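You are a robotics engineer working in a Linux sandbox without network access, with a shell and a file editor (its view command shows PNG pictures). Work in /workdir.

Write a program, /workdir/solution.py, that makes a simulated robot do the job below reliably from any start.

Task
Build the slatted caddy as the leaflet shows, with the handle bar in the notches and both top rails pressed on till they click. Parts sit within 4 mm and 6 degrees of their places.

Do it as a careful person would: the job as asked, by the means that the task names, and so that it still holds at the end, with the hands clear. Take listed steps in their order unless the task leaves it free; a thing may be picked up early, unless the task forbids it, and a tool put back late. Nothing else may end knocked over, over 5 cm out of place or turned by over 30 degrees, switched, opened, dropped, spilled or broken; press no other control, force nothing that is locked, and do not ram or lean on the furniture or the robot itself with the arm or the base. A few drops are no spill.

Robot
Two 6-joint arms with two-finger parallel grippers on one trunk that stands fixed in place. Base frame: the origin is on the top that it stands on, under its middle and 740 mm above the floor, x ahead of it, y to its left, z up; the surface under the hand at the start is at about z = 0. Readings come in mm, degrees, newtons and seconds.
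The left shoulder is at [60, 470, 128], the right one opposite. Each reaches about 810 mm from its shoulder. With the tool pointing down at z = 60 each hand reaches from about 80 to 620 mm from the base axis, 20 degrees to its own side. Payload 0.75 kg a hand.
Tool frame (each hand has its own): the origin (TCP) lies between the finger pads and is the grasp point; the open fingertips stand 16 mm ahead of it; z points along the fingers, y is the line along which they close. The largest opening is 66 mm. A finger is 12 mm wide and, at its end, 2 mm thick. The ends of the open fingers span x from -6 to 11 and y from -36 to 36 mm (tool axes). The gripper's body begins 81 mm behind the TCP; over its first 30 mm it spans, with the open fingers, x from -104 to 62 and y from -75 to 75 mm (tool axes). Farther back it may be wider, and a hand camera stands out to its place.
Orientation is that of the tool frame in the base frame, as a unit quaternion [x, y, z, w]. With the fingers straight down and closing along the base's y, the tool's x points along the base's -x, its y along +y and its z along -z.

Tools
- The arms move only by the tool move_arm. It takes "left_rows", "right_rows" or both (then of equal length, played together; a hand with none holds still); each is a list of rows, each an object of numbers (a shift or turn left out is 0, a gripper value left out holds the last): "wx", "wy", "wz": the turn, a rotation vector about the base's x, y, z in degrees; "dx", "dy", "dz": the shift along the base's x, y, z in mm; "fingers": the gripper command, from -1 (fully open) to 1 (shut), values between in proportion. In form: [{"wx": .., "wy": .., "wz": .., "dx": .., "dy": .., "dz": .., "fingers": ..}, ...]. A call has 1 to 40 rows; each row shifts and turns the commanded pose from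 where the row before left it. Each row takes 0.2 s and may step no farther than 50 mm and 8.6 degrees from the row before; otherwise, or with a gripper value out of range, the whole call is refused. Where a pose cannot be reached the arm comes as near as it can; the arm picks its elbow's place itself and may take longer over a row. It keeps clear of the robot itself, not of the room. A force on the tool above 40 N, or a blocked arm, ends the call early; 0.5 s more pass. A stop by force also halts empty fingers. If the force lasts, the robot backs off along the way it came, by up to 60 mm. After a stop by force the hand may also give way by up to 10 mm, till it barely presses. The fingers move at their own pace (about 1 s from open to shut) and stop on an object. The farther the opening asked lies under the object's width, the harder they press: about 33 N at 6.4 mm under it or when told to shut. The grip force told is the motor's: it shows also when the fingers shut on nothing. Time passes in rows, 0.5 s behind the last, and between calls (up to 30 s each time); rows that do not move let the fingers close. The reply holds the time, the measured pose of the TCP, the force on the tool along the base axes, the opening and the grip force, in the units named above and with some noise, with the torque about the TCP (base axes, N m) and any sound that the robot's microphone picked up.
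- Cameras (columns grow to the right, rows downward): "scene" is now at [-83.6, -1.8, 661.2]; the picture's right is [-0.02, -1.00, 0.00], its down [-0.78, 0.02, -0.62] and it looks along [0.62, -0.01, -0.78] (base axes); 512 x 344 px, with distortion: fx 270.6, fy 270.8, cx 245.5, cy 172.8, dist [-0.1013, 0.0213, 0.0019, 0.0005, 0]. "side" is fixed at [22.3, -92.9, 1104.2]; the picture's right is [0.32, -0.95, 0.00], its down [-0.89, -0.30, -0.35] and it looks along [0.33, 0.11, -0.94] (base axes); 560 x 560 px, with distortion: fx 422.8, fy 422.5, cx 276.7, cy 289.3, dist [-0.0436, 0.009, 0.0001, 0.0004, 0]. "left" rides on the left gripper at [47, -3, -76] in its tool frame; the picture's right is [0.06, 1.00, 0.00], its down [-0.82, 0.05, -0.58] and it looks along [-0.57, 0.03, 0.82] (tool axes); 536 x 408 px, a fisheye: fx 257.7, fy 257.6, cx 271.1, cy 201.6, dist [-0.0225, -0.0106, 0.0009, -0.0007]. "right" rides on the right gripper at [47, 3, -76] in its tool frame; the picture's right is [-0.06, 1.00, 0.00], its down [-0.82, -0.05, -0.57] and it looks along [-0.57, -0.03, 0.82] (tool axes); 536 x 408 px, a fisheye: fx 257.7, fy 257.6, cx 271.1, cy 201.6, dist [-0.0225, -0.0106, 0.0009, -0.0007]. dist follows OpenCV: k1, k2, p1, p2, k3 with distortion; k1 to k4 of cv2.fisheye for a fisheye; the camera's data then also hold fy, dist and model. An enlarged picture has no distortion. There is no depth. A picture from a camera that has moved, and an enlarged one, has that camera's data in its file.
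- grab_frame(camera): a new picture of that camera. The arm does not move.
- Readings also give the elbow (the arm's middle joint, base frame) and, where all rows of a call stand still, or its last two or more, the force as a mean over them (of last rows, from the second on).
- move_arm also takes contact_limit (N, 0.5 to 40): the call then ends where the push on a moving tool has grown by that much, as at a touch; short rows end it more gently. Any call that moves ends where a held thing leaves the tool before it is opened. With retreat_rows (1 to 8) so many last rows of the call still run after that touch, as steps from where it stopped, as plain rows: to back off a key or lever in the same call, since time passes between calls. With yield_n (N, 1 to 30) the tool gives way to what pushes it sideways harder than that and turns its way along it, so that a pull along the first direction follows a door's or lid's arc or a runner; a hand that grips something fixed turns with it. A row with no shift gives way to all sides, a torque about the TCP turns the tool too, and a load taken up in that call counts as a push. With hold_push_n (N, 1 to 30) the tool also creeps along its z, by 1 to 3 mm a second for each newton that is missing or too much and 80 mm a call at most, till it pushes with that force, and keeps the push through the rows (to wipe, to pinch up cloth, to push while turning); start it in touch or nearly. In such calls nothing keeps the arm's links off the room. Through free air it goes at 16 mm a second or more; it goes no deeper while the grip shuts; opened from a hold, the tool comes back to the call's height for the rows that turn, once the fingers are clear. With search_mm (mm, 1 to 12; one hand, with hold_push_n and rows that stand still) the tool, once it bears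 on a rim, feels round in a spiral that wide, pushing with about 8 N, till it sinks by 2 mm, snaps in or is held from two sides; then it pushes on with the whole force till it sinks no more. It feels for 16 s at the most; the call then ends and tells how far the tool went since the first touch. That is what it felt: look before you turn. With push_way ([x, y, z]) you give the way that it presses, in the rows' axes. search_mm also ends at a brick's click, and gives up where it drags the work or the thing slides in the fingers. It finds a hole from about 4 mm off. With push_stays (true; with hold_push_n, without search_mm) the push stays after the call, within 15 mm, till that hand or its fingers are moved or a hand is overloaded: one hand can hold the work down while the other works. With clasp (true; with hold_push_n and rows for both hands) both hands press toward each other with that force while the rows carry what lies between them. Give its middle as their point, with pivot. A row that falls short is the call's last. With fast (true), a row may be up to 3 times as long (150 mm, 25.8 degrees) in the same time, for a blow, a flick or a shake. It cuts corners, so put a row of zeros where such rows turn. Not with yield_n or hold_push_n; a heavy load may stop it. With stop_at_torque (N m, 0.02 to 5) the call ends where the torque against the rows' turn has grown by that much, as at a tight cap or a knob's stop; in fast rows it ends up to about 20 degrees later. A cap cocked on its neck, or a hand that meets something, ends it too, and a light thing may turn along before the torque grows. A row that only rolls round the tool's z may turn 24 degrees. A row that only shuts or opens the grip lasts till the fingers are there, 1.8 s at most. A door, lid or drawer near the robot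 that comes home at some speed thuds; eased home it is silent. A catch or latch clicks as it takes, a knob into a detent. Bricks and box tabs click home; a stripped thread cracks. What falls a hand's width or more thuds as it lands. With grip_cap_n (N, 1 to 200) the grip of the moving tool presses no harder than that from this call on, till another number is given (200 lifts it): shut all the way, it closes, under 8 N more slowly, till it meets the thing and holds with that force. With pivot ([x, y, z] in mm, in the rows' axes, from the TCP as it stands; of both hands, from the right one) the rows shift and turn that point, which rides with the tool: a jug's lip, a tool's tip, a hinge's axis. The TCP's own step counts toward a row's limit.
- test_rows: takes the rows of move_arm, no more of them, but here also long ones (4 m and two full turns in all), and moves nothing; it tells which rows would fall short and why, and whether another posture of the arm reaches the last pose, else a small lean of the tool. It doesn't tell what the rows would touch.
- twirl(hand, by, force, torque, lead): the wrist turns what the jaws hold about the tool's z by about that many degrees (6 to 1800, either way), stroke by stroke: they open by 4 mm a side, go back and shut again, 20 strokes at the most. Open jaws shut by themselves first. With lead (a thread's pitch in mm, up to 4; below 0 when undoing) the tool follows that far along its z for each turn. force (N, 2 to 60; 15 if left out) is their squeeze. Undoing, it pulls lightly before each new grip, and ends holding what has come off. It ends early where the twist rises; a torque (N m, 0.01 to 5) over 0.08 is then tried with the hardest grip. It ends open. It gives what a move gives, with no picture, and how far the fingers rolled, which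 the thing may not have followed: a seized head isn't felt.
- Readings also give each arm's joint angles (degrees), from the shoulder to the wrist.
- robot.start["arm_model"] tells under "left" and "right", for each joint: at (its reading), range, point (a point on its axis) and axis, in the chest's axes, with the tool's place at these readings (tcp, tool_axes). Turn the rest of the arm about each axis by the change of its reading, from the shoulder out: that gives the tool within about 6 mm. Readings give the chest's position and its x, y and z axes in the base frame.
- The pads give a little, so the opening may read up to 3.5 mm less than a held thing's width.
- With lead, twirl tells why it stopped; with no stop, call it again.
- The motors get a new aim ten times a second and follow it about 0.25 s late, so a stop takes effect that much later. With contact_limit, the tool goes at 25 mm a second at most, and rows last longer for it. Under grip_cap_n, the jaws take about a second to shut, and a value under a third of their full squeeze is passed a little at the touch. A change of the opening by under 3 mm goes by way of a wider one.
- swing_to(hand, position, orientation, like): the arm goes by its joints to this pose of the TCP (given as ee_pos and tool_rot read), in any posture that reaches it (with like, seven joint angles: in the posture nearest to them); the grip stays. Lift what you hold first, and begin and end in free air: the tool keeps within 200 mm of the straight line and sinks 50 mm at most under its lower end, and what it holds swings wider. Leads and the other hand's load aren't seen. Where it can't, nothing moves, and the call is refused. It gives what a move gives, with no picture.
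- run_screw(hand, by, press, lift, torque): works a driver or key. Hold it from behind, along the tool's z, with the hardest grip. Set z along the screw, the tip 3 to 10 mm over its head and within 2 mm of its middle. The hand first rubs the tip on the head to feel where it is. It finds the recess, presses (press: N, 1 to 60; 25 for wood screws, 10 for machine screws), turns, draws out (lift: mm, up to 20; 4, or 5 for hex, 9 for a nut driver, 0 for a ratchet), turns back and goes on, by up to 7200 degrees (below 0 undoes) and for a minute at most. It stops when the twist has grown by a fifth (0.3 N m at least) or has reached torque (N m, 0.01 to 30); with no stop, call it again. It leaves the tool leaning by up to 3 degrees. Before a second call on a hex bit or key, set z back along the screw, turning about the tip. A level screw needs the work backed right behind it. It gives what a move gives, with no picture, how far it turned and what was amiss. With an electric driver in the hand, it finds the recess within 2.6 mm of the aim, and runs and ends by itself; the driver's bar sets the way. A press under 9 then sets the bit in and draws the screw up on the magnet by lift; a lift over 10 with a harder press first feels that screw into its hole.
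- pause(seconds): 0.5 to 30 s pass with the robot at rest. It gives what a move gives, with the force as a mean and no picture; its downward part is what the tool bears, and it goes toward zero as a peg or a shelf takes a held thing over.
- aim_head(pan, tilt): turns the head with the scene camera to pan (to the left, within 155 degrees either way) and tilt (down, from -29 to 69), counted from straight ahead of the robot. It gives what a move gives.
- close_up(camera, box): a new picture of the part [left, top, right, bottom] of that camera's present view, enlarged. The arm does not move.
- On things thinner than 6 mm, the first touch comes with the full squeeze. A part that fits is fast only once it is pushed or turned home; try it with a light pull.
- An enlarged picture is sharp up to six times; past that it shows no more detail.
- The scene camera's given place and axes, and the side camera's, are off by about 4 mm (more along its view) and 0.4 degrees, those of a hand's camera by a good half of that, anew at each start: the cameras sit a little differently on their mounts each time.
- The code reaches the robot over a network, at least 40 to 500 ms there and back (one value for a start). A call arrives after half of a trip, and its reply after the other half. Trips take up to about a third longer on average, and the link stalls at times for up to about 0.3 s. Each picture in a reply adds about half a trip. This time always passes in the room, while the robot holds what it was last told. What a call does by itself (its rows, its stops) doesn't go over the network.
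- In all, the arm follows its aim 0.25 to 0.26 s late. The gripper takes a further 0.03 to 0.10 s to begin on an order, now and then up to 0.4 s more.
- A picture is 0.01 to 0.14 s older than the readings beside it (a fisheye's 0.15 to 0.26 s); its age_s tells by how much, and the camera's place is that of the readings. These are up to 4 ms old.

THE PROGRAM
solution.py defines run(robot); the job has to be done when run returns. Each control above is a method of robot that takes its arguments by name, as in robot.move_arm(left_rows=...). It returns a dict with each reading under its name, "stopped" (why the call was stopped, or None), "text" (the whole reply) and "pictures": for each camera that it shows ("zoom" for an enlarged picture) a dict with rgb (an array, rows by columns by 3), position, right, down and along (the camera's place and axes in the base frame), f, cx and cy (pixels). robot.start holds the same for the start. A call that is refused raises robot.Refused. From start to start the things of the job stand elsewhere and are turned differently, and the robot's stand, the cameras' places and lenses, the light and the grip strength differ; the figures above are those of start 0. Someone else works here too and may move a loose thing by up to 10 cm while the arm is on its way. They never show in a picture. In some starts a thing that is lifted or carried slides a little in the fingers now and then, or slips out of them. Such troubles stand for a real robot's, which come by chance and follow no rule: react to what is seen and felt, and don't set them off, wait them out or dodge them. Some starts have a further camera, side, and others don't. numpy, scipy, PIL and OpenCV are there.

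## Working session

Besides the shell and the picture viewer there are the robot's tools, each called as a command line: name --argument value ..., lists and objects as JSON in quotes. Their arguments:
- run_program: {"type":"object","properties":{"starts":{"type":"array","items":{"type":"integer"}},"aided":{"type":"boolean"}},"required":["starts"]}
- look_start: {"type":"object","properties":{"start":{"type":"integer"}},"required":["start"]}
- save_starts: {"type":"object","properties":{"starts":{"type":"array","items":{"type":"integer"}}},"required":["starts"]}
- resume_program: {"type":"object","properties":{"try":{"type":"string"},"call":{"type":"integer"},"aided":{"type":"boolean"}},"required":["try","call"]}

Start 0 reads:
time: 0.0
left_ee_pos: [323.0, 306.7, 307.6]
left_tool_rot: [0.0, 1.0, 0.005, -0.008]
left_force: [-0.9, 0.4, 1.4]
left_ft_torque: [0.02, 0.01, 0.0]
left_opening: 65.9
left_gripper_force: 0.0
left_joint angles: [31.9, -6.9, 0.0, 82.6, 0.0, 105.5, 31.7]
left_elbow: [77.3, 457.8, 433.7]
right_ee_pos: [395.0, -470.0, 202.5]
right_tool_rot: [0.002, 1.0, -0.001, -0.009]
right_force: [0.0, -0.3, 0.1]
right_ft_torque: [0.01, -0.01, -0.01]
right_opening: 66.0
right_gripper_force: 0.0
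right_joint angles: [0.1, -3.7, 0.0, 99.2, -0.1, 85.5, 0.2]
right_elbow: [98.7, -469.5, 431.4]
chest position: [-0.0, 0.0, 128.0]
chest axes: [[1.0, 0.0, 0.0], [0.0, 1.0, 0.0], [0.0, 0.0, 1.0]]
head pan, tilt: [-1.3, 51.5]
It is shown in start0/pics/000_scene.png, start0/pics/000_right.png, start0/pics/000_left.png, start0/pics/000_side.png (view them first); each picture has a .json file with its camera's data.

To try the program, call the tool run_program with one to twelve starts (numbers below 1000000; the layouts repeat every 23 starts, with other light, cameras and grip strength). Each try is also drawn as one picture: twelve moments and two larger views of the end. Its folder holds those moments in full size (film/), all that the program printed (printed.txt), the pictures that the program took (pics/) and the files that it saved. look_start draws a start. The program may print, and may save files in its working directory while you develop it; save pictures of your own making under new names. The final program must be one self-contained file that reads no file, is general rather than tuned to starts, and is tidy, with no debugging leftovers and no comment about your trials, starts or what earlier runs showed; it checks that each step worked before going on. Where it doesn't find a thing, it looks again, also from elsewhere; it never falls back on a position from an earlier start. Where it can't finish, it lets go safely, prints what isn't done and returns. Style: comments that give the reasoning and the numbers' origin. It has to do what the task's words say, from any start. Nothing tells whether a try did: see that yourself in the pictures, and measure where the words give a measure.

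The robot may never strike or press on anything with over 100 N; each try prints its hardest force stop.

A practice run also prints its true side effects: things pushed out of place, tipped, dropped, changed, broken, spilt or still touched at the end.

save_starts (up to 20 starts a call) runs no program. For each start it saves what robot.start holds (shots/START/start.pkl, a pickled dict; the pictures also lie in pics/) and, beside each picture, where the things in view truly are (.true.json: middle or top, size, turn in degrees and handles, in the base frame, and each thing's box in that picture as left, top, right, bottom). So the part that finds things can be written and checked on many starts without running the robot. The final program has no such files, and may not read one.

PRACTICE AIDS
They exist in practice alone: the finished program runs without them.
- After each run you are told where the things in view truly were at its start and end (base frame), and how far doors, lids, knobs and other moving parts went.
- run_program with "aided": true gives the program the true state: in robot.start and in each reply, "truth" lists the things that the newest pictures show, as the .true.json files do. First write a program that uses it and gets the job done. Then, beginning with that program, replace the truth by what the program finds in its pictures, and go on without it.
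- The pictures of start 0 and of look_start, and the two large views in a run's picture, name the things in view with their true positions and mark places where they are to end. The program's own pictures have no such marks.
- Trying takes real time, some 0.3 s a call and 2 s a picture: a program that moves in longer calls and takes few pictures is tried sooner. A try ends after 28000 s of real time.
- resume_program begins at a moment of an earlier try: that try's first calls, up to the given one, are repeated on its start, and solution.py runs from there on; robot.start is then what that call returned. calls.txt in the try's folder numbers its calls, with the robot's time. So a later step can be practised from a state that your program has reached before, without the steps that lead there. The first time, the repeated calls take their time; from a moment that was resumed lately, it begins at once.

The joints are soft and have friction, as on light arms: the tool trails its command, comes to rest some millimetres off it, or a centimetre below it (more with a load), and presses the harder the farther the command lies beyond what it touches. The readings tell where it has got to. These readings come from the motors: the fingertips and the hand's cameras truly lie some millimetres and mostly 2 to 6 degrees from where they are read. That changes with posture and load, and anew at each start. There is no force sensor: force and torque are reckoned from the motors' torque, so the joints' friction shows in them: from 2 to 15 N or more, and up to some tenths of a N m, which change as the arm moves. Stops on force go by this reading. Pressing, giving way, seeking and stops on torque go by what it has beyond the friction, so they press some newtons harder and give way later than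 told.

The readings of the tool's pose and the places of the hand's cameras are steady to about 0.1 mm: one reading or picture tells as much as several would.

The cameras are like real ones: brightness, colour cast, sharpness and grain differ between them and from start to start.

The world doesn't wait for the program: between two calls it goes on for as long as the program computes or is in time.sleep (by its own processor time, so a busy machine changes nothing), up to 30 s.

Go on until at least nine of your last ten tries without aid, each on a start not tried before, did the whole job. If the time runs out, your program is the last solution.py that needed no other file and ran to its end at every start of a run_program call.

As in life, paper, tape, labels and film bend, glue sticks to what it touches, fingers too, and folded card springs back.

```bash
cd /workdir; ls -laR . | head -60; cat start0/pics/*.json; nproc; free -g; python3 -c "import cv2, scipy, numpy; print(cv2.__version__, scipy.__version__, numpy.__version__)"; python3 --version
```

```text
.:
total 16
drwxr-xr-x  4 agent agent 4096 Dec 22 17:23 .
drwxr-xr-x 22 root  root  4096 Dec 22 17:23 ..
drwxr-xr-x  2 agent agent 4096 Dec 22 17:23 pics
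drwxr-xr-x  3 agent agent 4096 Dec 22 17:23 start0

./pics:
total 8
drwxr-xr-x 2 agent agent 4096 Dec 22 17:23 .
drwxr-xr-x 4 agent agent 4096 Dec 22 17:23 ..

./start0:
total 12
drwxr-xr-x 3 agent agent 4096 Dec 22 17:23 .
drwxr-xr-x 4 agent agent 4096 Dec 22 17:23 ..
drwxr-xr-x 2 agent agent 4096 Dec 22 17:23 pics

./start0/pics:
total 1252
drwxr-xr-x 2 agent agent   4096 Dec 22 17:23 .
drwxr-xr-x 3 agent agent   4096 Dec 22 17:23 ..
-rw-r--r-- 1 agent agent    273 Jan  1  1970 000_left.json
-rw-r--r-- 1 agent agent 295530 Jan  1  1970 000_left.png
-rw-r--r-- 1 agent agent    273 Jan  1  1970 000_right.json
-rw-r--r-- 1 agent agent 270138 Jan  1  1970 000_right.png
-rw-r--r-- 1 agent agent    272 Jan  1  1970 000_scene.json
-rw-r--r-- 1 agent agent 264658 Jan  1  1970 000_scene.png
-rw-r--r-- 1 agent agent    270 Jan  1  1970 000_side.json
-rw-r--r-- 1 agent agent 420204 Jan  1  1970 000_side.png
{"position": [277.5, 303.7, 384.0], "right": [-0.0584, 0.9983, 0.0099], "down": [0.8252, 0.0426, 0.5632], "along": [0.5618, 0.0411, -0.8262], "f": 257.7, "cx": 271.1, "cy": 201.6, "fy": 257.6, "dist": [-0.0225, -0.0106, 0.0009, -0.0007], "model": "fisheye", "age_s": 0.199}{"position": [349.2, -467.6, 278.9], "right": [0.0637, 0.998, -0.0052], "down": [0.8264, -0.0498, 0.5609], "along": [0.5595, -0.04, -0.8279], "f": 257.7, "cx": 271.1, "cy": 201.6, "fy": 257.6, "dist": [-0.0225, -0.0106, 0.0009, -0.0007], "model": "fisheye", "age_s": 0.236}{"position": [-83.6, -1.8, 661.2], "right": [-0.0225, -0.9997, 0.0], "down": [-0.7819, 0.0176, -0.6231], "along": [0.623, -0.0141, -0.7821], "f": 270.6, "cx": 245.5, "cy": 172.8, "fy": 270.8, "dist": [-0.1013, 0.0213, 0.0019, 0.0005, 0], "model": "radial", "age_s": 0.081}{"position": [22.3, -92.9, 1104.2], "right": [0.318, -0.9481, 0.0], "down":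 [-0.8889, -0.2981, -0.3477], "along": [0.3297, 0.1106, -0.9376], "f": 422.8, "cx": 276.7, "cy": 289.3, "fy": 422.5, "dist": [-0.0436, 0.009, 0.0001, 0.0004, 0], "model": "radial", "age_s": 0.08}2
               total        used        free      shared  buff/cache   available
Mem:               3           0           3           0           0           3
Swap:              0           0           0
4.12.0 1.16.1 2.3.5
Python 3.13.15
```

View /workdir/start0/pics/000_scene.png

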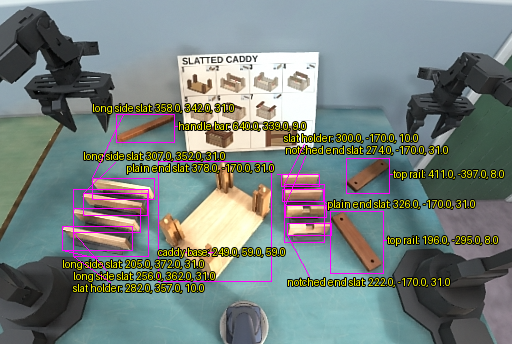

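View /workdir/start0/pics/000_right.png

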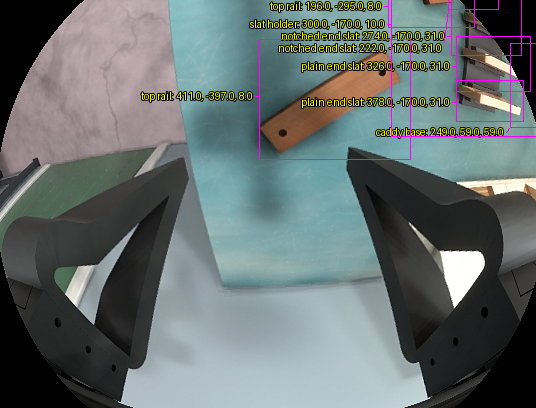

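View /workdir/start0/pics/000_left.png

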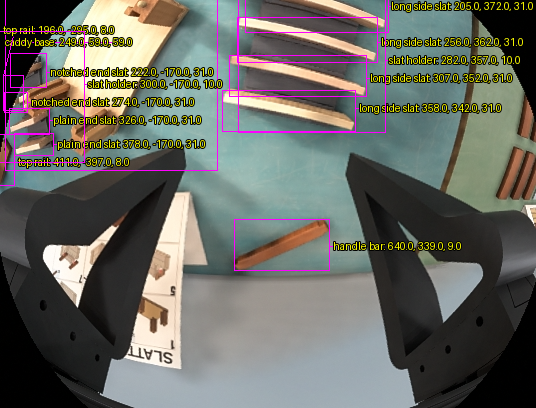

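View /workdir/start0/pics/000_side.png

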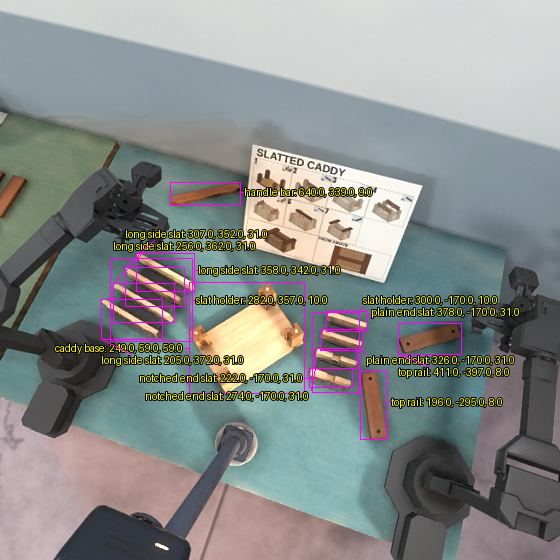

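save_starts --starts '[0,1,2,3,4,5,6,7,8,9,10,11,12,13,14,15,16,17,18,19]'

```text
shots/0: start.pkl, pics/000_scene.true.json, pics/000_right.true.json, pics/000_left.true.json, pics/000_side.true.json
shots/1: start.pkl, pics/000_scene.true.json, pics/000_right.true.json, pics/000_left.true.json, pics/000_side.true.json
shots/2: start.pkl, pics/000_scene.true.json, pics/000_right.true.json, pics/000_left.true.json, pics/000_side.true.json
shots/3: start.pkl, pics/000_scene.true.json, pics/000_right.true.json, pics/000_left.true.json, pics/000_side.true.json
shots/4: start.pkl, pics/000_scene.true.json, pics/000_right.true.json, pics/000_left.true.json, pics/000_side.true.json
shots/5: start.pkl, pics/000_scene.true.json, pics/000_right.true.json, pics/000_left.true.json, pics/000_side.true.json
shots/6: start.pkl, pics/000_scene.true.json, pics/000_right.true.json, pics/000_left.true.json, pics/000_side.true.json
shots/7: start.pkl, pics/000_scene.true.json, pics/000_right.true.json, pics/000_left.true.json, pics/000_side.true.json
shots/8: start.pkl, pics/000_scene.true.json, pics/000_right.true.json, pics/000_left.true.json, pics/000_side.true.json
shots/9: start.pkl, pics/000_scene.true.json, pics/000_right.true.json, pics/000_left.true.json, pics/000_side.true.json
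shots/10: start.pkl, pics/000_scene.true.json, pics/000_right.true.json, pics/000_left.true.json, pics/000_side.true.json
shots/11: start.pkl, pics/000_scene.true.json, pics/000_right.true.json, pics/000_left.true.json, pics/000_side.true.json
shots/12: start.pkl, pics/000_scene.true.json, pics/000_right.true.json, pics/000_left.true.json, pics/000_side.true.json
shots/13: start.pkl, pics/000_scene.true.json, pics/000_right.true.json, pics/000_left.true.json, pics/000_side.true.json
shots/14: start.pkl, pics/000_scene.true.json, pics/000_right.true.json, pics/000_left.true.json, pics/000_side.true.json
shots/15: start.pkl, pics/000_scene.true.json, pics/000_right.true.json, pics/000_left.true.json, pics/000_side.true.json
shots/16: start.pkl, pics/000_scene.true.json, pics/000_right.true.json, pics/000_left.true.json, pics/000_side.true.json
shots/17: start.pkl, pics/000_scene.true.json, pics/000_right.true.json, pics/000_left.true.json, pics/000_side.true.json
shots/18: start.pkl, pics/000_scene.true.json, pics/000_right.true.json, pics/000_left.true.json, pics/000_side.true.json
shots/19: start.pkl, pics/000_scene.true.json, pics/000_right.true.json, pics/000_left.true.json, pics/000_side.true.json
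```

```bash
cd /workdir; ls -R shots | head -40; cat shots/0/pics/*scene*.true.json; pip list 2>/dev/null
```

```text
shots:
0
1
10
11
12
13
14
15
16
17
18
19
2
3
4
5
6
7
8
9

shots/0:
pics
start.pkl

shots/0/pics:
000_left.json
000_left.png
000_left.true.json
000_right.json
000_right.png
000_right.true.json
000_scene.json
000_scene.png
000_scene.true.json
000_side.json
000_side.png
000_side.true.json

{"time_s": 0.0, "things": [{"name": "caddy base", "centre": [249.0, 59.0, 59.0], "size": [240.0, 164.0, 119.0], "yaw": 142.0, "tilt": 0, "foot_top_z": [0.0, 119.0], "box": [158, 161, 271, 281]}, {"name": "long side slat", "centre": [205.0, 372.0, 31.0], "size": [179.0, 45.0, 12.0], "yaw": -101.0, "tilt": 90, "foot_top_z": [8.0, 53.0], "box": [62, 226, 132, 250]}, {"name": "plain end slat", "centre": [378.0, -170.0, 31.0], "size": [104.0, 45.0, 12.0], "yaw": -90.0, "tilt": 90, "foot_top_z": [8.0, 53.0], "box": [281, 174, 319, 186]}, {"name": "long side slat", "centre": [256.0, 362.0, 31.0], "size": [179.0, 45.0, 12.0], "yaw": -101.0, "tilt": 90, "foot_top_z": [8.0, 53.0], "box": [73, 208, 140, 232]}, {"name": "plain end slat", "centre": [326.0, -170.0, 31.0], "size": [104.0, 45.0, 12.0], "yaw": -90.0, "tilt": 90, "foot_top_z": [8.0, 53.0], "box": [282, 189, 323, 201]}, {"name": "long side slat", "centre": [307.0, 352.0, 31.0], "size": [179.0, 45.0, 12.0], "yaw": -101.0, "tilt": 90, "foot_top_z": [8.0, 53.0], "box": [83, 193, 147, 215]}, {"name": "notched end slat", "centre": [274.0, -170.0, 31.0], "size": [104.0, 45.0, 12.0], "yaw": -90.0, "tilt": 90, "foot_top_z": [8.0, 53.0], "box": [285, 205, 326, 217]}, {"name": "long side slat", "centre": [358.0, 342.0, 31.0], "size": [179.0, 45.0, 12.0], "yaw": -101.0, "tilt": 90, "foot_top_z": [8.0, 53.0], "box": [92, 178, 154, 199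]}, {"name": "notched end slat", "centre": [222.0, -170.0, 31.0], "size": [104.0, 45.0, 12.0], "yaw": -90.0, "tilt": 90, "foot_top_z": [8.0, 53.0], "box": [287, 223, 331, 235]}, {"name": "handle bar", "centre": [640.0, 339.0, 9.0], "size": [212.0, 28.0, 17.0], "yaw": -58.0, "tilt": 0, "foot_top_z": [0.0, 17.0], "box": [116, 114, 174, 142]}, {"name": "top rail", "centre": [196.0, -295.0, 8.0], "size": [40.0, 164.0, 15.0], "yaw": 113.0, "tilt": 0, "foot_top_z": [0.0, 15.0], "box": [330, 211, 383, 273]}, {"name": "top rail", "centre": [411.0, -397.0, 8.0], "size": [40.0, 164.0, 15.0], "yaw": 34.0, "tilt": 0, "foot_top_z": [0.0, 15.0], "box": [346, 158, 389, 193]}, {"name": "slat holder", "centre": [282.0, 357.0, 10.0], "size": [140.0, 200.0, 20.0], "yaw": -101.0, "tilt": 0, "foot_top_z": [0.0, 20.0], "box": [73, 189, 148, 256]}, {"name": "slat holder", "centre": [300.0, -170.0, 10.0], "size": [80.0, 200.0, 20.0], "yaw": -90.0, "tilt": 0, "foot_top_z": [0.0, 20.0], "box": [284, 184, 324, 242]}]}
```

save_starts --starts '[20,21,22,23,24,25,26,27,28,29,30,31,32,33,34,35,36,37,38,39]'

```text
shots/20: start.pkl, pics/000_scene.true.json, pics/000_right.true.json, pics/000_left.true.json, pics/000_side.true.json
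shots/21: start.pkl, pics/000_scene.true.json, pics/000_right.true.json, pics/000_left.true.json, pics/000_side.true.json
shots/22: start.pkl, pics/000_scene.true.json, pics/000_right.true.json, pics/000_left.true.json, pics/000_side.true.json
shots/23: start.pkl, pics/000_scene.true.json, pics/000_right.true.json, pics/000_left.true.json, pics/000_side.true.json
shots/24: start.pkl, pics/000_scene.true.json, pics/000_right.true.json, pics/000_left.true.json, pics/000_side.true.json
shots/25: start.pkl, pics/000_scene.true.json, pics/000_right.true.json, pics/000_left.true.json, pics/000_side.true.json
shots/26: start.pkl, pics/000_scene.true.json, pics/000_right.true.json, pics/000_left.true.json, pics/000_side.true.json
shots/27: start.pkl, pics/000_scene.true.json, pics/000_right.true.json, pics/000_left.true.json, pics/000_side.true.json
shots/28: start.pkl, pics/000_scene.true.json, pics/000_right.true.json, pics/000_left.true.json, pics/000_side.true.json
shots/29: start.pkl, pics/000_scene.true.json, pics/000_right.true.json, pics/000_left.true.json, pics/000_side.true.json
shots/30: start.pkl, pics/000_scene.true.json, pics/000_right.true.json, pics/000_left.true.json, pics/000_side.true.json
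shots/31: start.pkl, pics/000_scene.true.json, pics/000_right.true.json, pics/000_left.true.json, pics/000_side.true.json
shots/32: start.pkl, pics/000_scene.true.json, pics/000_right.true.json, pics/000_left.true.json, pics/000_side.true.json
shots/33: start.pkl, pics/000_scene.true.json, pics/000_right.true.json, pics/000_left.true.json, pics/000_side.true.json
shots/34: start.pkl, pics/000_scene.true.json, pics/000_right.true.json, pics/000_left.true.json, pics/000_side.true.json
shots/35: start.pkl, pics/000_scene.true.json, pics/000_right.true.json, pics/000_left.true.json, pics/000_side.true.json
shots/36: start.pkl, pics/000_scene.true.json, pics/000_right.true.json, pics/000_left.true.json, pics/000_side.true.json
shots/37: start.pkl, pics/000_scene.true.json, pics/000_right.true.json, pics/000_left.true.json, pics/000_side.true.json
shots/38: start.pkl, pics/000_scene.true.json, pics/000_right.true.json, pics/000_left.true.json, pics/000_side.true.json
shots/39: start.pkl, pics/000_scene.true.json, pics/000_right.true.json, pics/000_left.true.json, pics/000_side.true.json
```

```bash
cd /workdir; cat > /tmp/a.py <<'E'
import pickle, json, numpy as np, cv2
s=pickle.load(open('shots/0/start.pkl','rb'))
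for k,v in s.items():
    if k=='pictures':
        for c,p in v.items(): print(c,{a:(b if a!='rgb' else b.shape) for a,b in p.items()})
    else: print(k,':',v)
ims=[cv2.imread(f'shots/{i}/pics/000_scene.png') for i in range(12)]
print([im.shape for im in ims])
ims=[cv2.resize(im,(512,344)) for im in ims]
cv2.imwrite('/tmp/m1.png',np.vstack([np.hstack(ims[r*3:r*3+3]) for r in range(4)]))
E
python3 /tmp/a.py
```

```text
stopped : None
text : time: 0.0
left_ee_pos: [323.0, 306.7, 307.6]
left_tool_rot: [0.0, 1.0, 0.005, -0.008]
left_force: [-0.9, 0.4, 1.4]
left_ft_torque: [0.02, 0.01, 0.0]
left_opening: 65.9
left_gripper_force: 0.0
left_joint angles: [31.9, -6.9, 0.0, 82.6, 0.0, 105.5, 31.7]
left_elbow: [77.3, 457.8, 433.7]
right_ee_pos: [395.0, -470.0, 202.5]
right_tool_rot: [0.002, 1.0, -0.001, -0.009]
right_force: [0.0, -0.3, 0.1]
right_ft_torque: [0.01, -0.01, -0.01]
right_opening: 66.0
right_gripper_force: 0.0
right_joint angles: [0.1, -3.7, 0.0, 99.2, -0.1, 85.5, 0.2]
right_elbow: [98.7, -469.5, 431.4]
chest position: [-0.0, 0.0, 128.0]
chest axes: [[1.0, 0.0, 0.0], [0.0, 1.0, 0.0], [0.0, 0.0, 1.0]]
head pan, tilt: [-1.3, 51.5]
time : 0.0
left_ee_pos : [323.0, 306.7, 307.6]
left_tool_rot : [0.0, 1.0, 0.005, -0.008]
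left_force : [-0.9, 0.4, 1.4]
left_ft_torque : [0.02, 0.01, 0.0]
left_opening : 65.9
left_gripper_force : 0.0
left_joint angles : [31.9, -6.9, 0.0, 82.6, 0.0, 105.5, 31.7]
left_elbow : [77.3, 457.8, 433.7]
right_ee_pos : [395.0, -470.0, 202.5]
right_tool_rot : [0.002, 1.0, -0.001, -0.009]
right_force : [0.0, -0.3, 0.1]
right_ft_torque : [0.01, -0.01, -0.01]
right_opening : 66.0
right_gripper_force : 0.0
right_joint angles : [0.1, -3.7, 0.0, 99.2, -0.1, 85.5, 0.2]
right_elbow : [98.7, -469.5, 431.4]
chest position : [-0.0, 0.0, 128.0]
chest axes : [[1.0, 0.0, 0.0], [0.0, 1.0, 0.0], [0.0, 0.0, 1.0]]
head pan, tilt : [-1.3, 51.5]
scene {'position': array([-83.6,  -1.8, 661.2]), 'right': array([-0.0225, -0.9997,  0.    ]), 'down': array([-0.7819,  0.0176, -0.6231]), 'along': array([ 0.623 , -0.0141, -0.7821]), 'f': 270.6, 'cx': 245.5, 'cy': 172.8, 'fy': 270.8, 'dist': array([-0.1013,  0.0213,  0.0019,  0.0005,  0.    ]), 'model': 'radial', 'age_s': 0.081, 'rgb': (344, 512, 3)}
right {'position': array([ 349.2, -467.6,  278.9]), 'right': array([ 0.0637,  0.998 , -0.0052]), 'down': array([ 0.8264, -0.0498,  0.5609]), 'along': array([ 0.5595, -0.04  , -0.8279]), 'f': 257.7, 'cx': 271.1, 'cy': 201.6, 'fy': 257.6, 'dist': array([-0.0225, -0.0106,  0.0009, -0.0007]), 'model': 'fisheye', 'age_s': 0.236, 'rgb': (408, 536, 3)}
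left {'position': array([277.5, 303.7, 384. ]), 'right': array([-0.0584,  0.9983,  0.0099]), 'down': array([0.8252, 0.0426, 0.5632]), 'along': array([ 0.5618,  0.0411, -0.8262]), 'f': 257.7, 'cx': 271.1, 'cy': 201.6, 'fy': 257.6, 'dist': array([-0.0225, -0.0106,  0.0009, -0.0007]), 'model': 'fisheye', 'age_s': 0.199, 'rgb': (408, 536, 3)}
side {'position': array([  22.3,  -92.9, 1104.2]), 'right': array([ 0.318 , -0.9481,  0.    ]), 'down': array([-0.8889, -0.2981, -0.3477]), 'along': array([ 0.3297,  0.1106, -0.9376]), 'f': 422.8, 'cx': 276.7, 'cy': 289.3, 'fy': 422.5, 'dist': array([-0.0436,  0.009 ,  0.0001,  0.0004,  0.    ]), 'model': 'radial', 'age_s': 0.08, 'rgb': (560, 560, 3)}
arm_model : {'left': {'at': [31.85, -6.94, 0.0, 82.61, -0.04, 105.45, 31.75], 'range': [[-175.0, 175.0], [-104.0, 70.0], [0.0, 0.0], [2.0, 178.0], [-175.0, 175.0], [-105.0, 126.0], [-175.0, 175.0]], 'point': [[60.0, 470.0, -48.0], [60.0, 470.0, 0.0], [60.0, 470.0, 0.0], [79.4, 457.9, 305.0], [244.0, 355.7, 354.5], [326.3, 304.5, 379.3], [324.6, 305.7, 274.6]], 'axis': [[0.0, 0.0, -1.0], [0.5277, 0.8494, 0.0], [0.0, 0.0, 0.0], [0.5277, 0.8494, 0.0], [-0.823, 0.5113, -0.2475], [0.5276, 0.8495, 0.0007], [0.0163, -0.0109, 0.9998]], 'slides': [False, False, False, False, False, False, False], 'tcp': [323.1, 306.7, 179.6], 'tool_axes': [[-0.9999, 0.0007, 0.0155], [0.0009, 0.9999, 0.0109], [-0.0155, 0.0109, -0.9998]]}, 'right': {'at': [0.05, -3.7, 0.0, 99.25, -0.13, 85.54, 0.21], 'range': [[-175.0, 175.0], [-104.0, 70.0], [0.0, 0.0], [2.0, 178.0], [-175.0, 175.0], [-105.0, 126.0], [-175.0, 175.0]], 'point': [[60.0, -470.0, -48.0], [60.0, -470.0, 0.0], [60.0, -470.0, 0.0], [100.0, -470.0, 303.3], [299.1, -469.8, 283.9], [398.6, -469.7, 274.3], [396.7, -469.9, 169.5]], 'axis': [[0.0, 0.0, 1.0], [-0.0009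, 1.0, 0.0], [0.0, 0.0, 0.0], [-0.0009, 1.0, 0.0], [0.9953, 0.0009, -0.0966], [-0.0011, 1.0, -0.0023], [-0.0188, -0.0023, -0.9998]], 'slides': [False, False, False, False, False, False, False], 'tcp': [395.0, -470.2, 74.6], 'tool_axes': [[-0.9998, 0.0034, 0.018], [0.0033, 1.0, -0.0024], [-0.018, -0.0023, -0.9998]]}}
[(344, 512, 3), (344, 512, 3), (344, 512, 3), (344, 512, 3), (344, 512, 3), (344, 512, 3), (344, 512, 3), (344, 512, 3), (344, 512, 3), (344, 512, 3), (344, 512, 3), (344, 512, 3)]
```

View /tmp/m1.png

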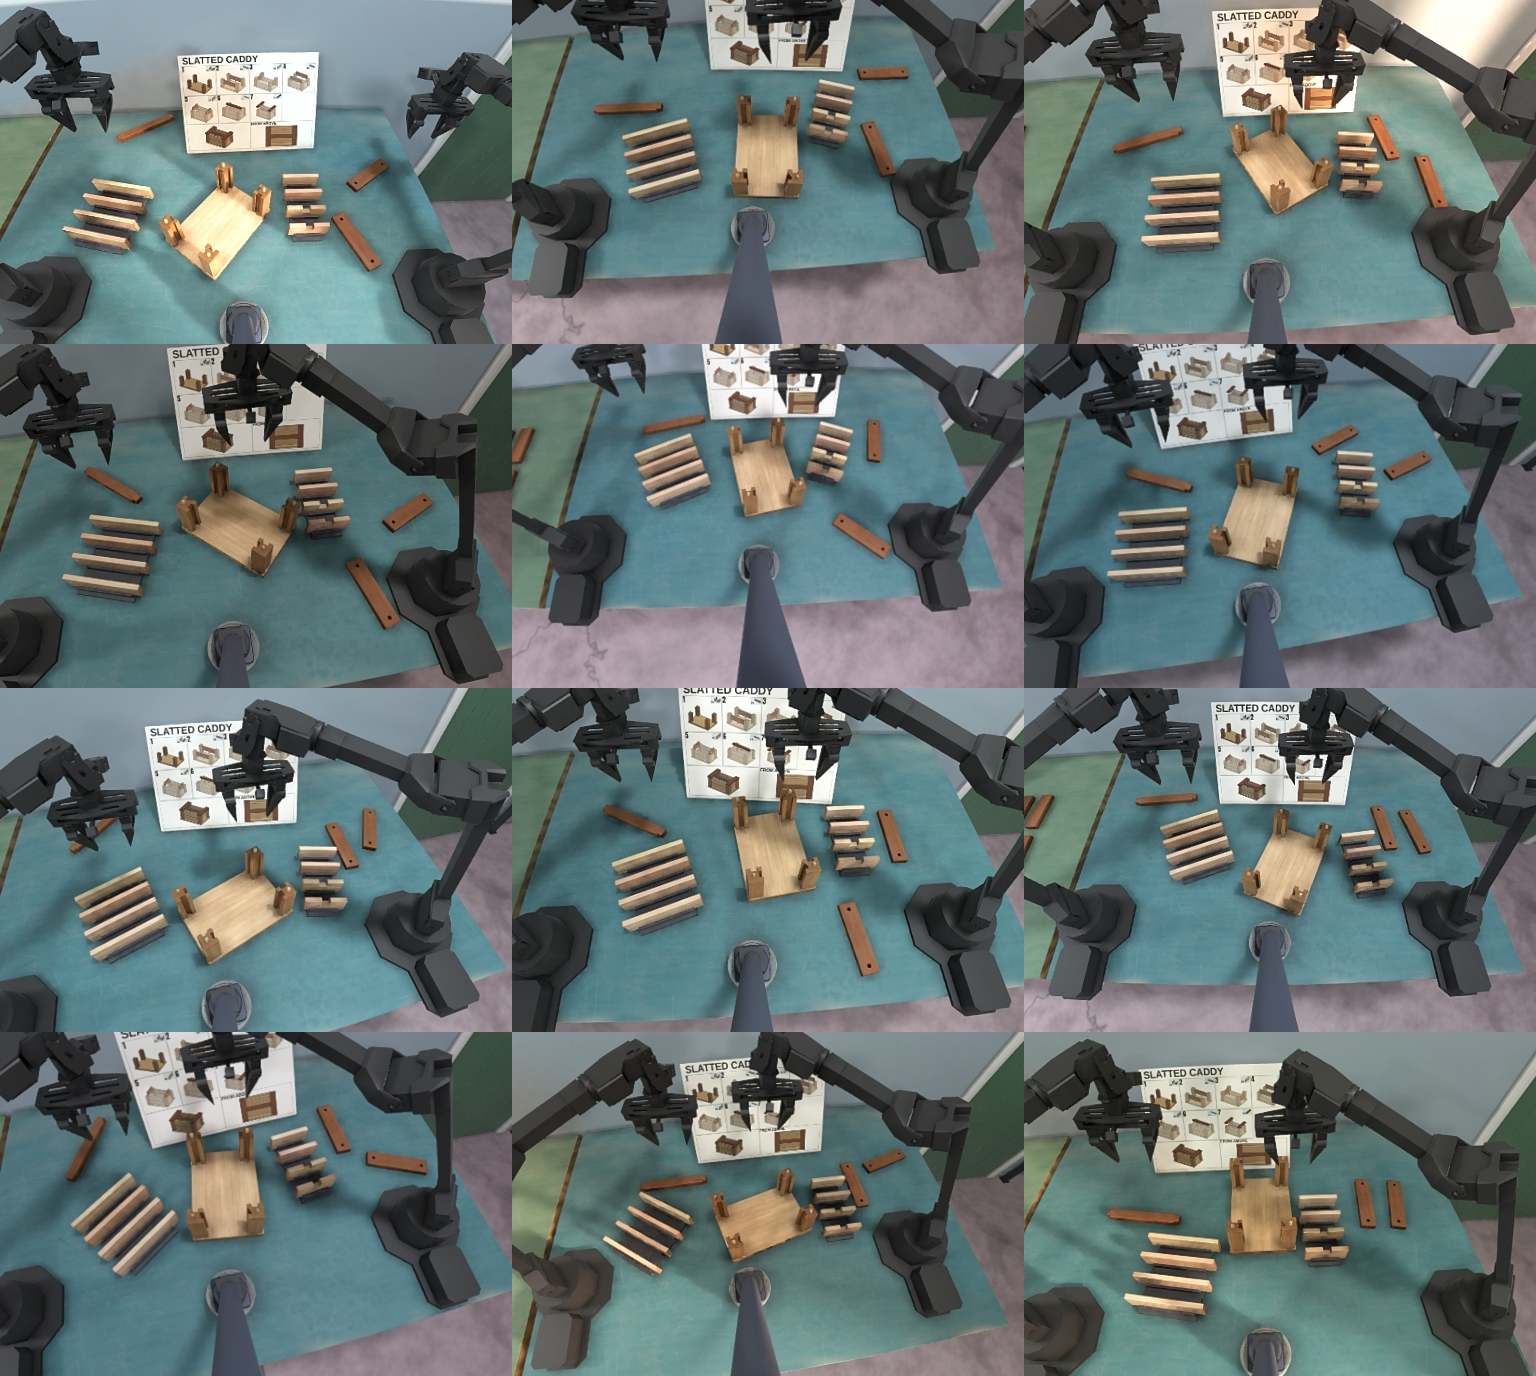

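```bash
cd /workdir; cat > solution.py <<'E'
import numpy as np, pickle
def run(robot):
    print([m for m in dir(robot) if not m.startswith('_')])
    print(robot.start.get('truth'))
    def cu(cam, box):
        r = robot.close_up(camera=cam, box=box)
        print(r['text'])
        p = r['pictures']
        for k, v in p.items():
            print(k, {a: (b if a != 'rgb' else b.shape) for a, b in v.items()})
    cu('scene', [172, 48, 325, 158])
    cu('scene', [175, 50, 255, 105])
    cu('scene', [240, 50, 325, 105])
    cu('scene', [178, 90, 260, 155])
    cu('scene', [240, 90, 322, 155])
    cu('scene', [150, 155, 280, 285])
    cu('scene', [270, 165, 345, 245])
    cu('scene', [55, 170, 160, 260])
    cu('scene', [110, 105, 185, 150])
    cu('scene', [320, 205, 395, 280])
    cu('side', [185, 275, 315, 400])
E
python3 - <<'E'
import json,glob
for i in range(24):
    t=json.load(open(f'/workdir/shots/{i}/pics/000_scene.true.json'))['things']
    import os
    print(i, os.path.exists(f'/workdir/shots/{i}/pics/000_side.png'))
    for x in t:
        if 'slat' in x['name'] and 'holder' not in x['name'] and i>1: continue
        print('   ',x['name'],x['centre'],x['size'],x['yaw'],x['tilt'])
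E
```

```text
0 True
    caddy base [249.0, 59.0, 59.0] [240.0, 164.0, 119.0] 142.0 0
    long side slat [205.0, 372.0, 31.0] [179.0, 45.0, 12.0] -101.0 90
    plain end slat [378.0, -170.0, 31.0] [104.0, 45.0, 12.0] -90.0 90
    long side slat [256.0, 362.0, 31.0] [179.0, 45.0, 12.0] -101.0 90
    plain end slat [326.0, -170.0, 31.0] [104.0, 45.0, 12.0] -90.0 90
    long side slat [307.0, 352.0, 31.0] [179.0, 45.0, 12.0] -101.0 90
    notched end slat [274.0, -170.0, 31.0] [104.0, 45.0, 12.0] -90.0 90
    long side slat [358.0, 342.0, 31.0] [179.0, 45.0, 12.0] -101.0 90
    notched end slat [222.0, -170.0, 31.0] [104.0, 45.0, 12.0] -90.0 90
    handle bar [640.0, 339.0, 9.0] [212.0, 28.0, 17.0] -58.0 0
    top rail [196.0, -295.0, 8.0] [40.0, 164.0, 15.0] 113.0 0
    top rail [411.0, -397.0, 8.0] [40.0, 164.0, 15.0] 34.0 0
    slat holder [282.0, 357.0, 10.0] [140.0, 200.0, 20.0] -101.0 0
    slat holder [300.0, -170.0, 10.0] [80.0, 200.0, 20.0] -90.0 0
1 True
    caddy base [200.0, -48.0, 59.0] [240.0, 164.0, 119.0] 175.0 0
    long side slat [123.0, 211.0, 31.0] [179.0, 45.0, 12.0] -76.0 90
    plain end slat [389.0, -263.0, 31.0] [104.0, 45.0, 12.0] -108.0 90
    long side slat [174.0, 223.0, 31.0] [179.0, 45.0, 12.0] -76.0 90
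    plain end slat [340.0, -246.0, 31.0] [104.0, 45.0, 12.0] -108.0 90
    long side slat [224.0, 235.0, 31.0] [179.0, 45.0, 12.0] -76.0 90
    notched end slat [290.0, -230.0, 31.0] [104.0, 45.0, 12.0] -108.0 90
    long side slat [275.0, 248.0, 31.0] [179.0, 45.0, 12.0] -76.0 90
    notched end slat [241.0, -213.0, 31.0] [104.0, 45.0, 12.0] -108.0 90
    handle bar [381.0, 357.0, 9.0] [212.0, 28.0, 17.0] 87.0 0
    top rail [467.0, -442.0, 8.0] [40.0, 164.0, 15.0] 1.0 0
    top rail [201.0, -356.0, 8.0] [40.0, 164.0, 15.0] -82.0 0
    slat holder [199.0, 229.0, 10.0] [140.0, 200.0, 20.0] -76.0 0
    slat holder [315.0, -238.0, 10.0] [80.0, 200.0, 20.0] -108.0 0
    leaflet [593.0, -109.0, 133.0] [420.0, 193.0, 265.0] -95.0 0
2 True
    caddy base [308.0, -45.0, 59.0] [240.0, 164.0, 119.0] 29.0 0
    handle bar [421.0, 343.0, 9.0] [212.0, 28.0, 17.0] -73.0 0
    top rail [400.0, -369.0, 8.0] [40.0, 164.0, 15.0] 97.0 0
    top rail [242.0, -466.0, 8.0] [40.0, 164.0, 15.0] -91.0 0
    slat holder [302.0, -261.0, 10.0] [80.0, 200.0, 20.0] -96.0 0
    leaflet [602.0, -90.0, 133.0] [420.0, 193.0, 265.0] -89.0 0
    slat holder [181.0, 197.0, 10.0] [140.0, 200.0, 20.0] -89.0 0
3 True
    caddy base [285.0, -46.0, 59.0] [240.0, 164.0, 119.0] -131.0 0
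    handle bar [468.0, 291.0, 9.0] [212.0, 28.0, 17.0] -129.0 0
    top rail [76.0, -321.0, 8.0] [40.0, 164.0, 15.0] -76.0 0
    top rail [268.0, -499.0, 8.0] [40.0, 164.0, 15.0] 25.0 0
    slat holder [239.0, 251.0, 10.0] [140.0, 200.0, 20.0] -105.0 0
    slat holder [326.0, -261.0, 10.0] [80.0, 200.0, 20.0] -91.0 0
    leaflet [625.0, -121.0, 133.0] [420.0, 193.0, 265.0] -92.0 0
4 True
    caddy base [270.0, -26.0, 59.0] [240.0, 164.0, 119.0] 11.0 0
    handle bar [480.0, 266.0, 9.0] [212.0, 28.0, 17.0] -80.0 0
    top rail [72.0, -282.0, 8.0] [40.0, 164.0, 15.0] 140.0 0
    top rail [390.0, -390.0, 8.0] [40.0, 164.0, 15.0] -103.0 0
    slat holder [334.0, -228.0, 10.0] [80.0, 200.0, 20.0] -111.0 0
    slat holder [291.0, 244.0, 10.0] [140.0, 200.0, 20.0] -68.0 0
    leaflet [592.0, -69.0, 133.0] [420.0, 193.0, 265.0] -91.0 0
5 True
    caddy base [224.0, -31.0, 59.0] [240.0, 164.0, 119.0] 157.0 0
    handle bar [394.0, 238.0, 9.0] [212.0, 28.0, 17.0] -115.0 0
    top rail [466.0, -313.0, 8.0] [40.0, 164.0, 15.0] -156.0 0
    top rail [336.0, -508.0, 8.0] [40.0, 164.0, 15.0] -161.0 0
    slat holder [189.0, 241.0, 10.0] [140.0, 200.0, 20.0] -95.0 0
    slat holder [291.0, -317.0, 10.0] [80.0, 200.0, 20.0] -103.0 0
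    leaflet [615.0, 26.0, 133.0] [420.0, 193.0, 265.0] -90.0 0
6 True
    caddy base [215.0, -64.0, 59.0] [240.0, 164.0, 119.0] 110.0 0
    handle bar [588.0, 296.0, 9.0] [212.0, 28.0, 17.0] 133.0 0
    top rail [346.0, -414.0, 8.0] [40.0, 164.0, 15.0] 88.0 0
    top rail [385.0, -529.0, 8.0] [40.0, 164.0, 15.0] -119.0 0
    slat holder [268.0, 213.0, 10.0] [140.0, 200.0, 20.0] -72.0 0
    slat holder [245.0, -300.0, 10.0] [80.0, 200.0, 20.0] -105.0 0
    leaflet [591.0, -123.0, 133.0] [420.0, 193.0, 265.0] -99.0 0
7 True
    caddy base [277.0, -65.0, 59.0] [240.0, 164.0, 119.0] -173.0 0
    handle bar [406.0, 311.0, 9.0] [212.0, 28.0, 17.0] 61.0 0
    top rail [47.0, -239.0, 8.0] [40.0, 164.0, 15.0] -82.0 0
    top rail [312.0, -396.0, 8.0] [40.0, 164.0, 15.0] 89.0 0
    leaflet [551.0, -55.0, 133.0] [420.0, 193.0, 265.0] -97.0 0
    slat holder [198.0, 216.0, 10.0] [140.0, 200.0, 20.0] -72.0 0
    slat holder [300.0, -270.0, 10.0] [80.0, 200.0, 20.0] -90.0 0
8 True
    caddy base [213.0, -52.0, 59.0] [240.0, 164.0, 119.0] -24.0 0
    handle bar [473.0, 349.0, 9.0] [212.0, 28.0, 17.0] 94.0 0
    top rail [353.0, -368.0, 8.0] [40.0, 164.0, 15.0] -86.0 0
    top rail [339.0, -469.0, 8.0] [40.0, 164.0, 15.0] -80.0 0
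    leaflet [544.0, -49.0, 133.0] [420.0, 193.0, 265.0] -91.0 0
    slat holder [281.0, 212.0, 10.0] [140.0, 200.0, 20.0] -69.0 0
    slat holder [222.0, -271.0, 10.0] [80.0, 200.0, 20.0] -82.0 0
9 True
    caddy base [248.0, -36.0, 59.0] [240.0, 164.0, 119.0] 173.0 0
    handle bar [477.0, 315.0, 9.0] [212.0, 28.0, 17.0] -24.0 0
    top rail [382.0, -372.0, 8.0] [40.0, 164.0, 15.0] -89.0 0
    top rail [234.0, -500.0, 8.0] [40.0, 164.0, 15.0] -23.0 0
    leaflet [539.0, -72.0, 133.0] [420.0, 193.0, 265.0] -86.0 0
    slat holder [213.0, 206.0, 10.0] [140.0, 200.0, 20.0] -53.0 0
    slat holder [282.0, -240.0, 10.0] [80.0, 200.0, 20.0] -82.0 0
10 True
    caddy base [187.0, -56.0, 59.0] [240.0, 164.0, 119.0] 106.0 0
    handle bar [352.0, 205.0, 9.0] [212.0, 28.0, 17.0] -89.0 0
    top rail [276.0, -365.0, 8.0] [40.0, 164.0, 15.0] -88.0 0
    top rail [355.0, -504.0, 8.0] [40.0, 164.0, 15.0] -163.0 0
    leaflet [519.0, -85.0, 133.0] [420.0, 193.0, 265.0] -90.0 0
    slat holder [187.0, 261.0, 10.0] [140.0, 200.0, 20.0] -124.0 0
    slat holder [200.0, -270.0, 10.0] [80.0, 200.0, 20.0] -90.0 0
11 True
    caddy base [358.0, -3.0, 59.0] [240.0, 164.0, 119.0] 0.0 0
    handle bar [360.0, 323.0, 9.0] [212.0, 28.0, 17.0] 81.0 0
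    top rail [379.0, -297.0, 8.0] [40.0, 164.0, 15.0] -97.0 0
    top rail [371.0, -388.0, 8.0] [40.0, 164.0, 15.0] -102.0 0
    slat holder [295.0, -156.0, 10.0] [80.0, 200.0, 20.0] -91.0 0
    slat holder [186.0, 203.0, 10.0] [140.0, 200.0, 20.0] -99.0 0
    leaflet [624.0, 112.0, 133.0] [420.0, 193.0, 265.0] -90.0 0
12 True
    caddy base [295.0, -19.0, 59.0] [240.0, 164.0, 119.0] 78.0 0
    handle bar [529.0, 323.0, 9.0] [212.0, 28.0, 17.0] -165.0 0
    top rail [251.0, -402.0, 8.0] [40.0, 164.0, 15.0] -84.0 0
    top rail [232.0, -540.0, 8.0] [40.0, 164.0, 15.0] -121.0 0
    slat holder [296.0, 235.0, 10.0] [140.0, 200.0, 20.0] -83.0 0
    leaflet [573.0, -28.0, 133.0] [420.0, 193.0, 265.0] -88.0 0
    slat holder [290.0, -276.0, 10.0] [80.0, 200.0, 20.0] -90.0 0
13 True
    caddy base [215.0, 0.0, 59.0] [240.0, 164.0, 119.0] -49.0 0
    handle bar [497.0, 380.0, 9.0] [212.0, 28.0, 17.0] 71.0 0
    top rail [451.0, -323.0, 8.0] [40.0, 164.0, 15.0] 7.0 0
    top rail [301.0, -414.0, 8.0] [40.0, 164.0, 15.0] -64.0 0
    leaflet [541.0, 0.0, 133.0] [420.0, 193.0, 265.0] -97.0 0
    slat holder [231.0, -226.0, 10.0] [80.0, 200.0, 20.0] -88.0 0
    slat holder [231.0, 278.0, 10.0] [140.0, 200.0, 20.0] -114.0 0
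14 True
    caddy base [235.0, -89.0, 59.0] [240.0, 164.0, 119.0] 123.0 0
    handle bar [369.0, 189.0, 9.0] [212.0, 28.0, 17.0] 94.0 0
    top rail [307.0, -428.0, 8.0] [40.0, 164.0, 15.0] -83.0 0
    top rail [333.0, -539.0, 8.0] [40.0, 164.0, 15.0] 125.0 0
    slat holder [229.0, 181.0, 10.0] [140.0, 200.0, 20.0] -88.0 0
    slat holder [276.0, -318.0, 10.0] [80.0, 200.0, 20.0] -91.0 0
    leaflet [585.0, -138.0, 133.0] [420.0, 193.0, 265.0] -91.0 0
15 True
    caddy base [196.0, 30.0, 59.0] [240.0, 164.0, 119.0] 12.0 0
    handle bar [487.0, 318.0, 9.0] [212.0, 28.0, 17.0] -67.0 0
    top rail [385.0, -332.0, 8.0] [40.0, 164.0, 15.0] -79.0 0
    top rail [343.0, -450.0, 8.0] [40.0, 164.0, 15.0] 57.0 0
    leaflet [567.0, -22.0, 133.0] [420.0, 193.0, 265.0] -90.0 0
    slat holder [338.0, -193.0, 10.0] [80.0, 200.0, 20.0] -90.0 0
    slat holder [247.0, 263.0, 10.0] [140.0, 200.0, 20.0] -77.0 0
16 True
    caddy base [213.0, -37.0, 59.0] [240.0, 164.0, 119.0] 9.0 0
    handle bar [435.0, -59.0, 9.0] [212.0, 28.0, 17.0] 98.0 0
    top rail [485.0, -391.0, 8.0] [40.0, 164.0, 15.0] 175.0 0
    top rail [345.0, -471.0, 8.0] [40.0, 164.0, 15.0] 124.0 0
    slat holder [249.0, 189.0, 10.0] [140.0, 200.0, 20.0] -106.0 0
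    slat holder [301.0, -277.0, 10.0] [80.0, 200.0, 20.0] -80.0 0
    leaflet [621.0, 38.0, 133.0] [420.0, 193.0, 265.0] -93.0 0
17 True
    caddy base [237.0, -35.0, 59.0] [240.0, 164.0, 119.0] -42.0 0
    handle bar [485.0, 268.0, 9.0] [212.0, 28.0, 17.0] 16.0 0
    top rail [422.0, -74.0, 8.0] [40.0, 164.0, 15.0] -1.0 0
    top rail [370.0, -401.0, 8.0] [40.0, 164.0, 15.0] 101.0 0
    slat holder [220.0, 230.0, 10.0] [140.0, 200.0, 20.0] -75.0 0
    slat holder [298.0, -263.0, 10.0] [80.0, 200.0, 20.0] -90.0 0
    leaflet [606.0, -36.0, 133.0] [420.0, 193.0, 265.0] -85.0 0
18 True
    caddy base [197.0, -47.0, 59.0] [240.0, 164.0, 119.0] 6.0 0
    handle bar [421.0, 233.0, 9.0] [212.0, 28.0, 17.0] 18.0 0
    top rail [325.0, -370.0, 8.0] [40.0, 164.0, 15.0] -92.0 0
    top rail [288.0, -522.0, 8.0] [40.0, 164.0, 15.0] 65.0 0
    slat holder [288.0, -275.0, 10.0] [80.0, 200.0, 20.0] -85.0 0
    leaflet [566.0, -58.0, 133.0] [420.0, 193.0, 265.0] -85.0 0
    slat holder [173.0, 212.0, 10.0] [140.0, 200.0, 20.0] -122.0 0
19 True
    caddy base [263.0, -34.0, 59.0] [240.0, 164.0, 119.0] -99.0 0
    handle bar [456.0, 225.0, 9.0] [212.0, 28.0, 17.0] -122.0 0
    top rail [327.0, -400.0, 8.0] [40.0, 164.0, 15.0] -75.0 0
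    top rail [256.0, -505.0, 8.0] [40.0, 164.0, 15.0] 100.0 0
    slat holder [239.0, 245.0, 10.0] [140.0, 200.0, 20.0] -95.0 0
    slat holder [237.0, -265.0, 10.0] [80.0, 200.0, 20.0] -100.0 0
    leaflet [567.0, -121.0, 133.0] [420.0, 193.0, 265.0] -93.0 0
20 True
    caddy base [202.0, 8.0, 59.0] [240.0, 164.0, 119.0] -79.0 0
    handle bar [539.0, 295.0, 9.0] [212.0, 28.0, 17.0] 85.0 0
    top rail [274.0, -546.0, 8.0] [40.0, 164.0, 15.0] -83.0 0
    top rail [221.0, -431.0, 8.0] [40.0, 164.0, 15.0] -96.0 0
    slat holder [283.0, 268.0, 10.0] [140.0, 200.0, 20.0] -85.0 0
    slat holder [319.0, -291.0, 10.0] [80.0, 200.0, 20.0] -68.0 0
    leaflet [595.0, -125.0, 133.0] [420.0, 193.0, 265.0] -84.0 0
21 True
    caddy base [338.0, -10.0, 59.0] [240.0, 164.0, 119.0] -91.0 0
    handle bar [420.0, 317.0, 9.0] [212.0, 28.0, 17.0] 141.0 0
    top rail [210.0, -327.0, 8.0] [40.0, 164.0, 15.0] 94.0 0
    top rail [433.0, -415.0, 8.0] [40.0, 164.0, 15.0] -162.0 0
    slat holder [225.0, -212.0, 10.0] [80.0, 200.0, 20.0] -94.0 0
    leaflet [609.0, -50.0, 133.0] [420.0, 193.0, 265.0] -93.0 0
    slat holder [203.0, 244.0, 10.0] [140.0, 200.0, 20.0] -99.0 0
22 True
    caddy base [255.0, -113.0, 59.0] [240.0, 164.0, 119.0] 9.0 0
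    handle bar [490.0, 180.0, 9.0] [212.0, 28.0, 17.0] -86.0 0
    top rail [457.0, -415.0, 8.0] [40.0, 164.0, 15.0] 96.0 0
    top rail [239.0, -433.0, 8.0] [40.0, 164.0, 15.0] -104.0 0
    slat holder [281.0, 131.0, 10.0] [140.0, 200.0, 20.0] -94.0 0
    slat holder [221.0, -292.0, 10.0] [80.0, 200.0, 20.0] -84.0 0
    leaflet [602.0, -159.0, 133.0] [420.0, 193.0, 265.0] -91.0 0
23 True
    caddy base [249.0, 59.0, 59.0] [240.0, 164.0, 119.0] 142.0 0
    handle bar [640.0, 339.0, 9.0] [212.0, 28.0, 17.0] -58.0 0
    top rail [196.0, -295.0, 8.0] [40.0, 164.0, 15.0] 113.0 0
    top rail [411.0, -397.0, 8.0] [40.0, 164.0, 15.0] 34.0 0
    slat holder [300.0, -170.0, 10.0] [80.0, 200.0, 20.0] -90.0 0
    slat holder [282.0, 357.0, 10.0] [140.0, 200.0, 20.0] -101.0 0
    leaflet [617.0, -31.0, 133.0] [420.0, 193.0, 265.0] -88.0 0
```

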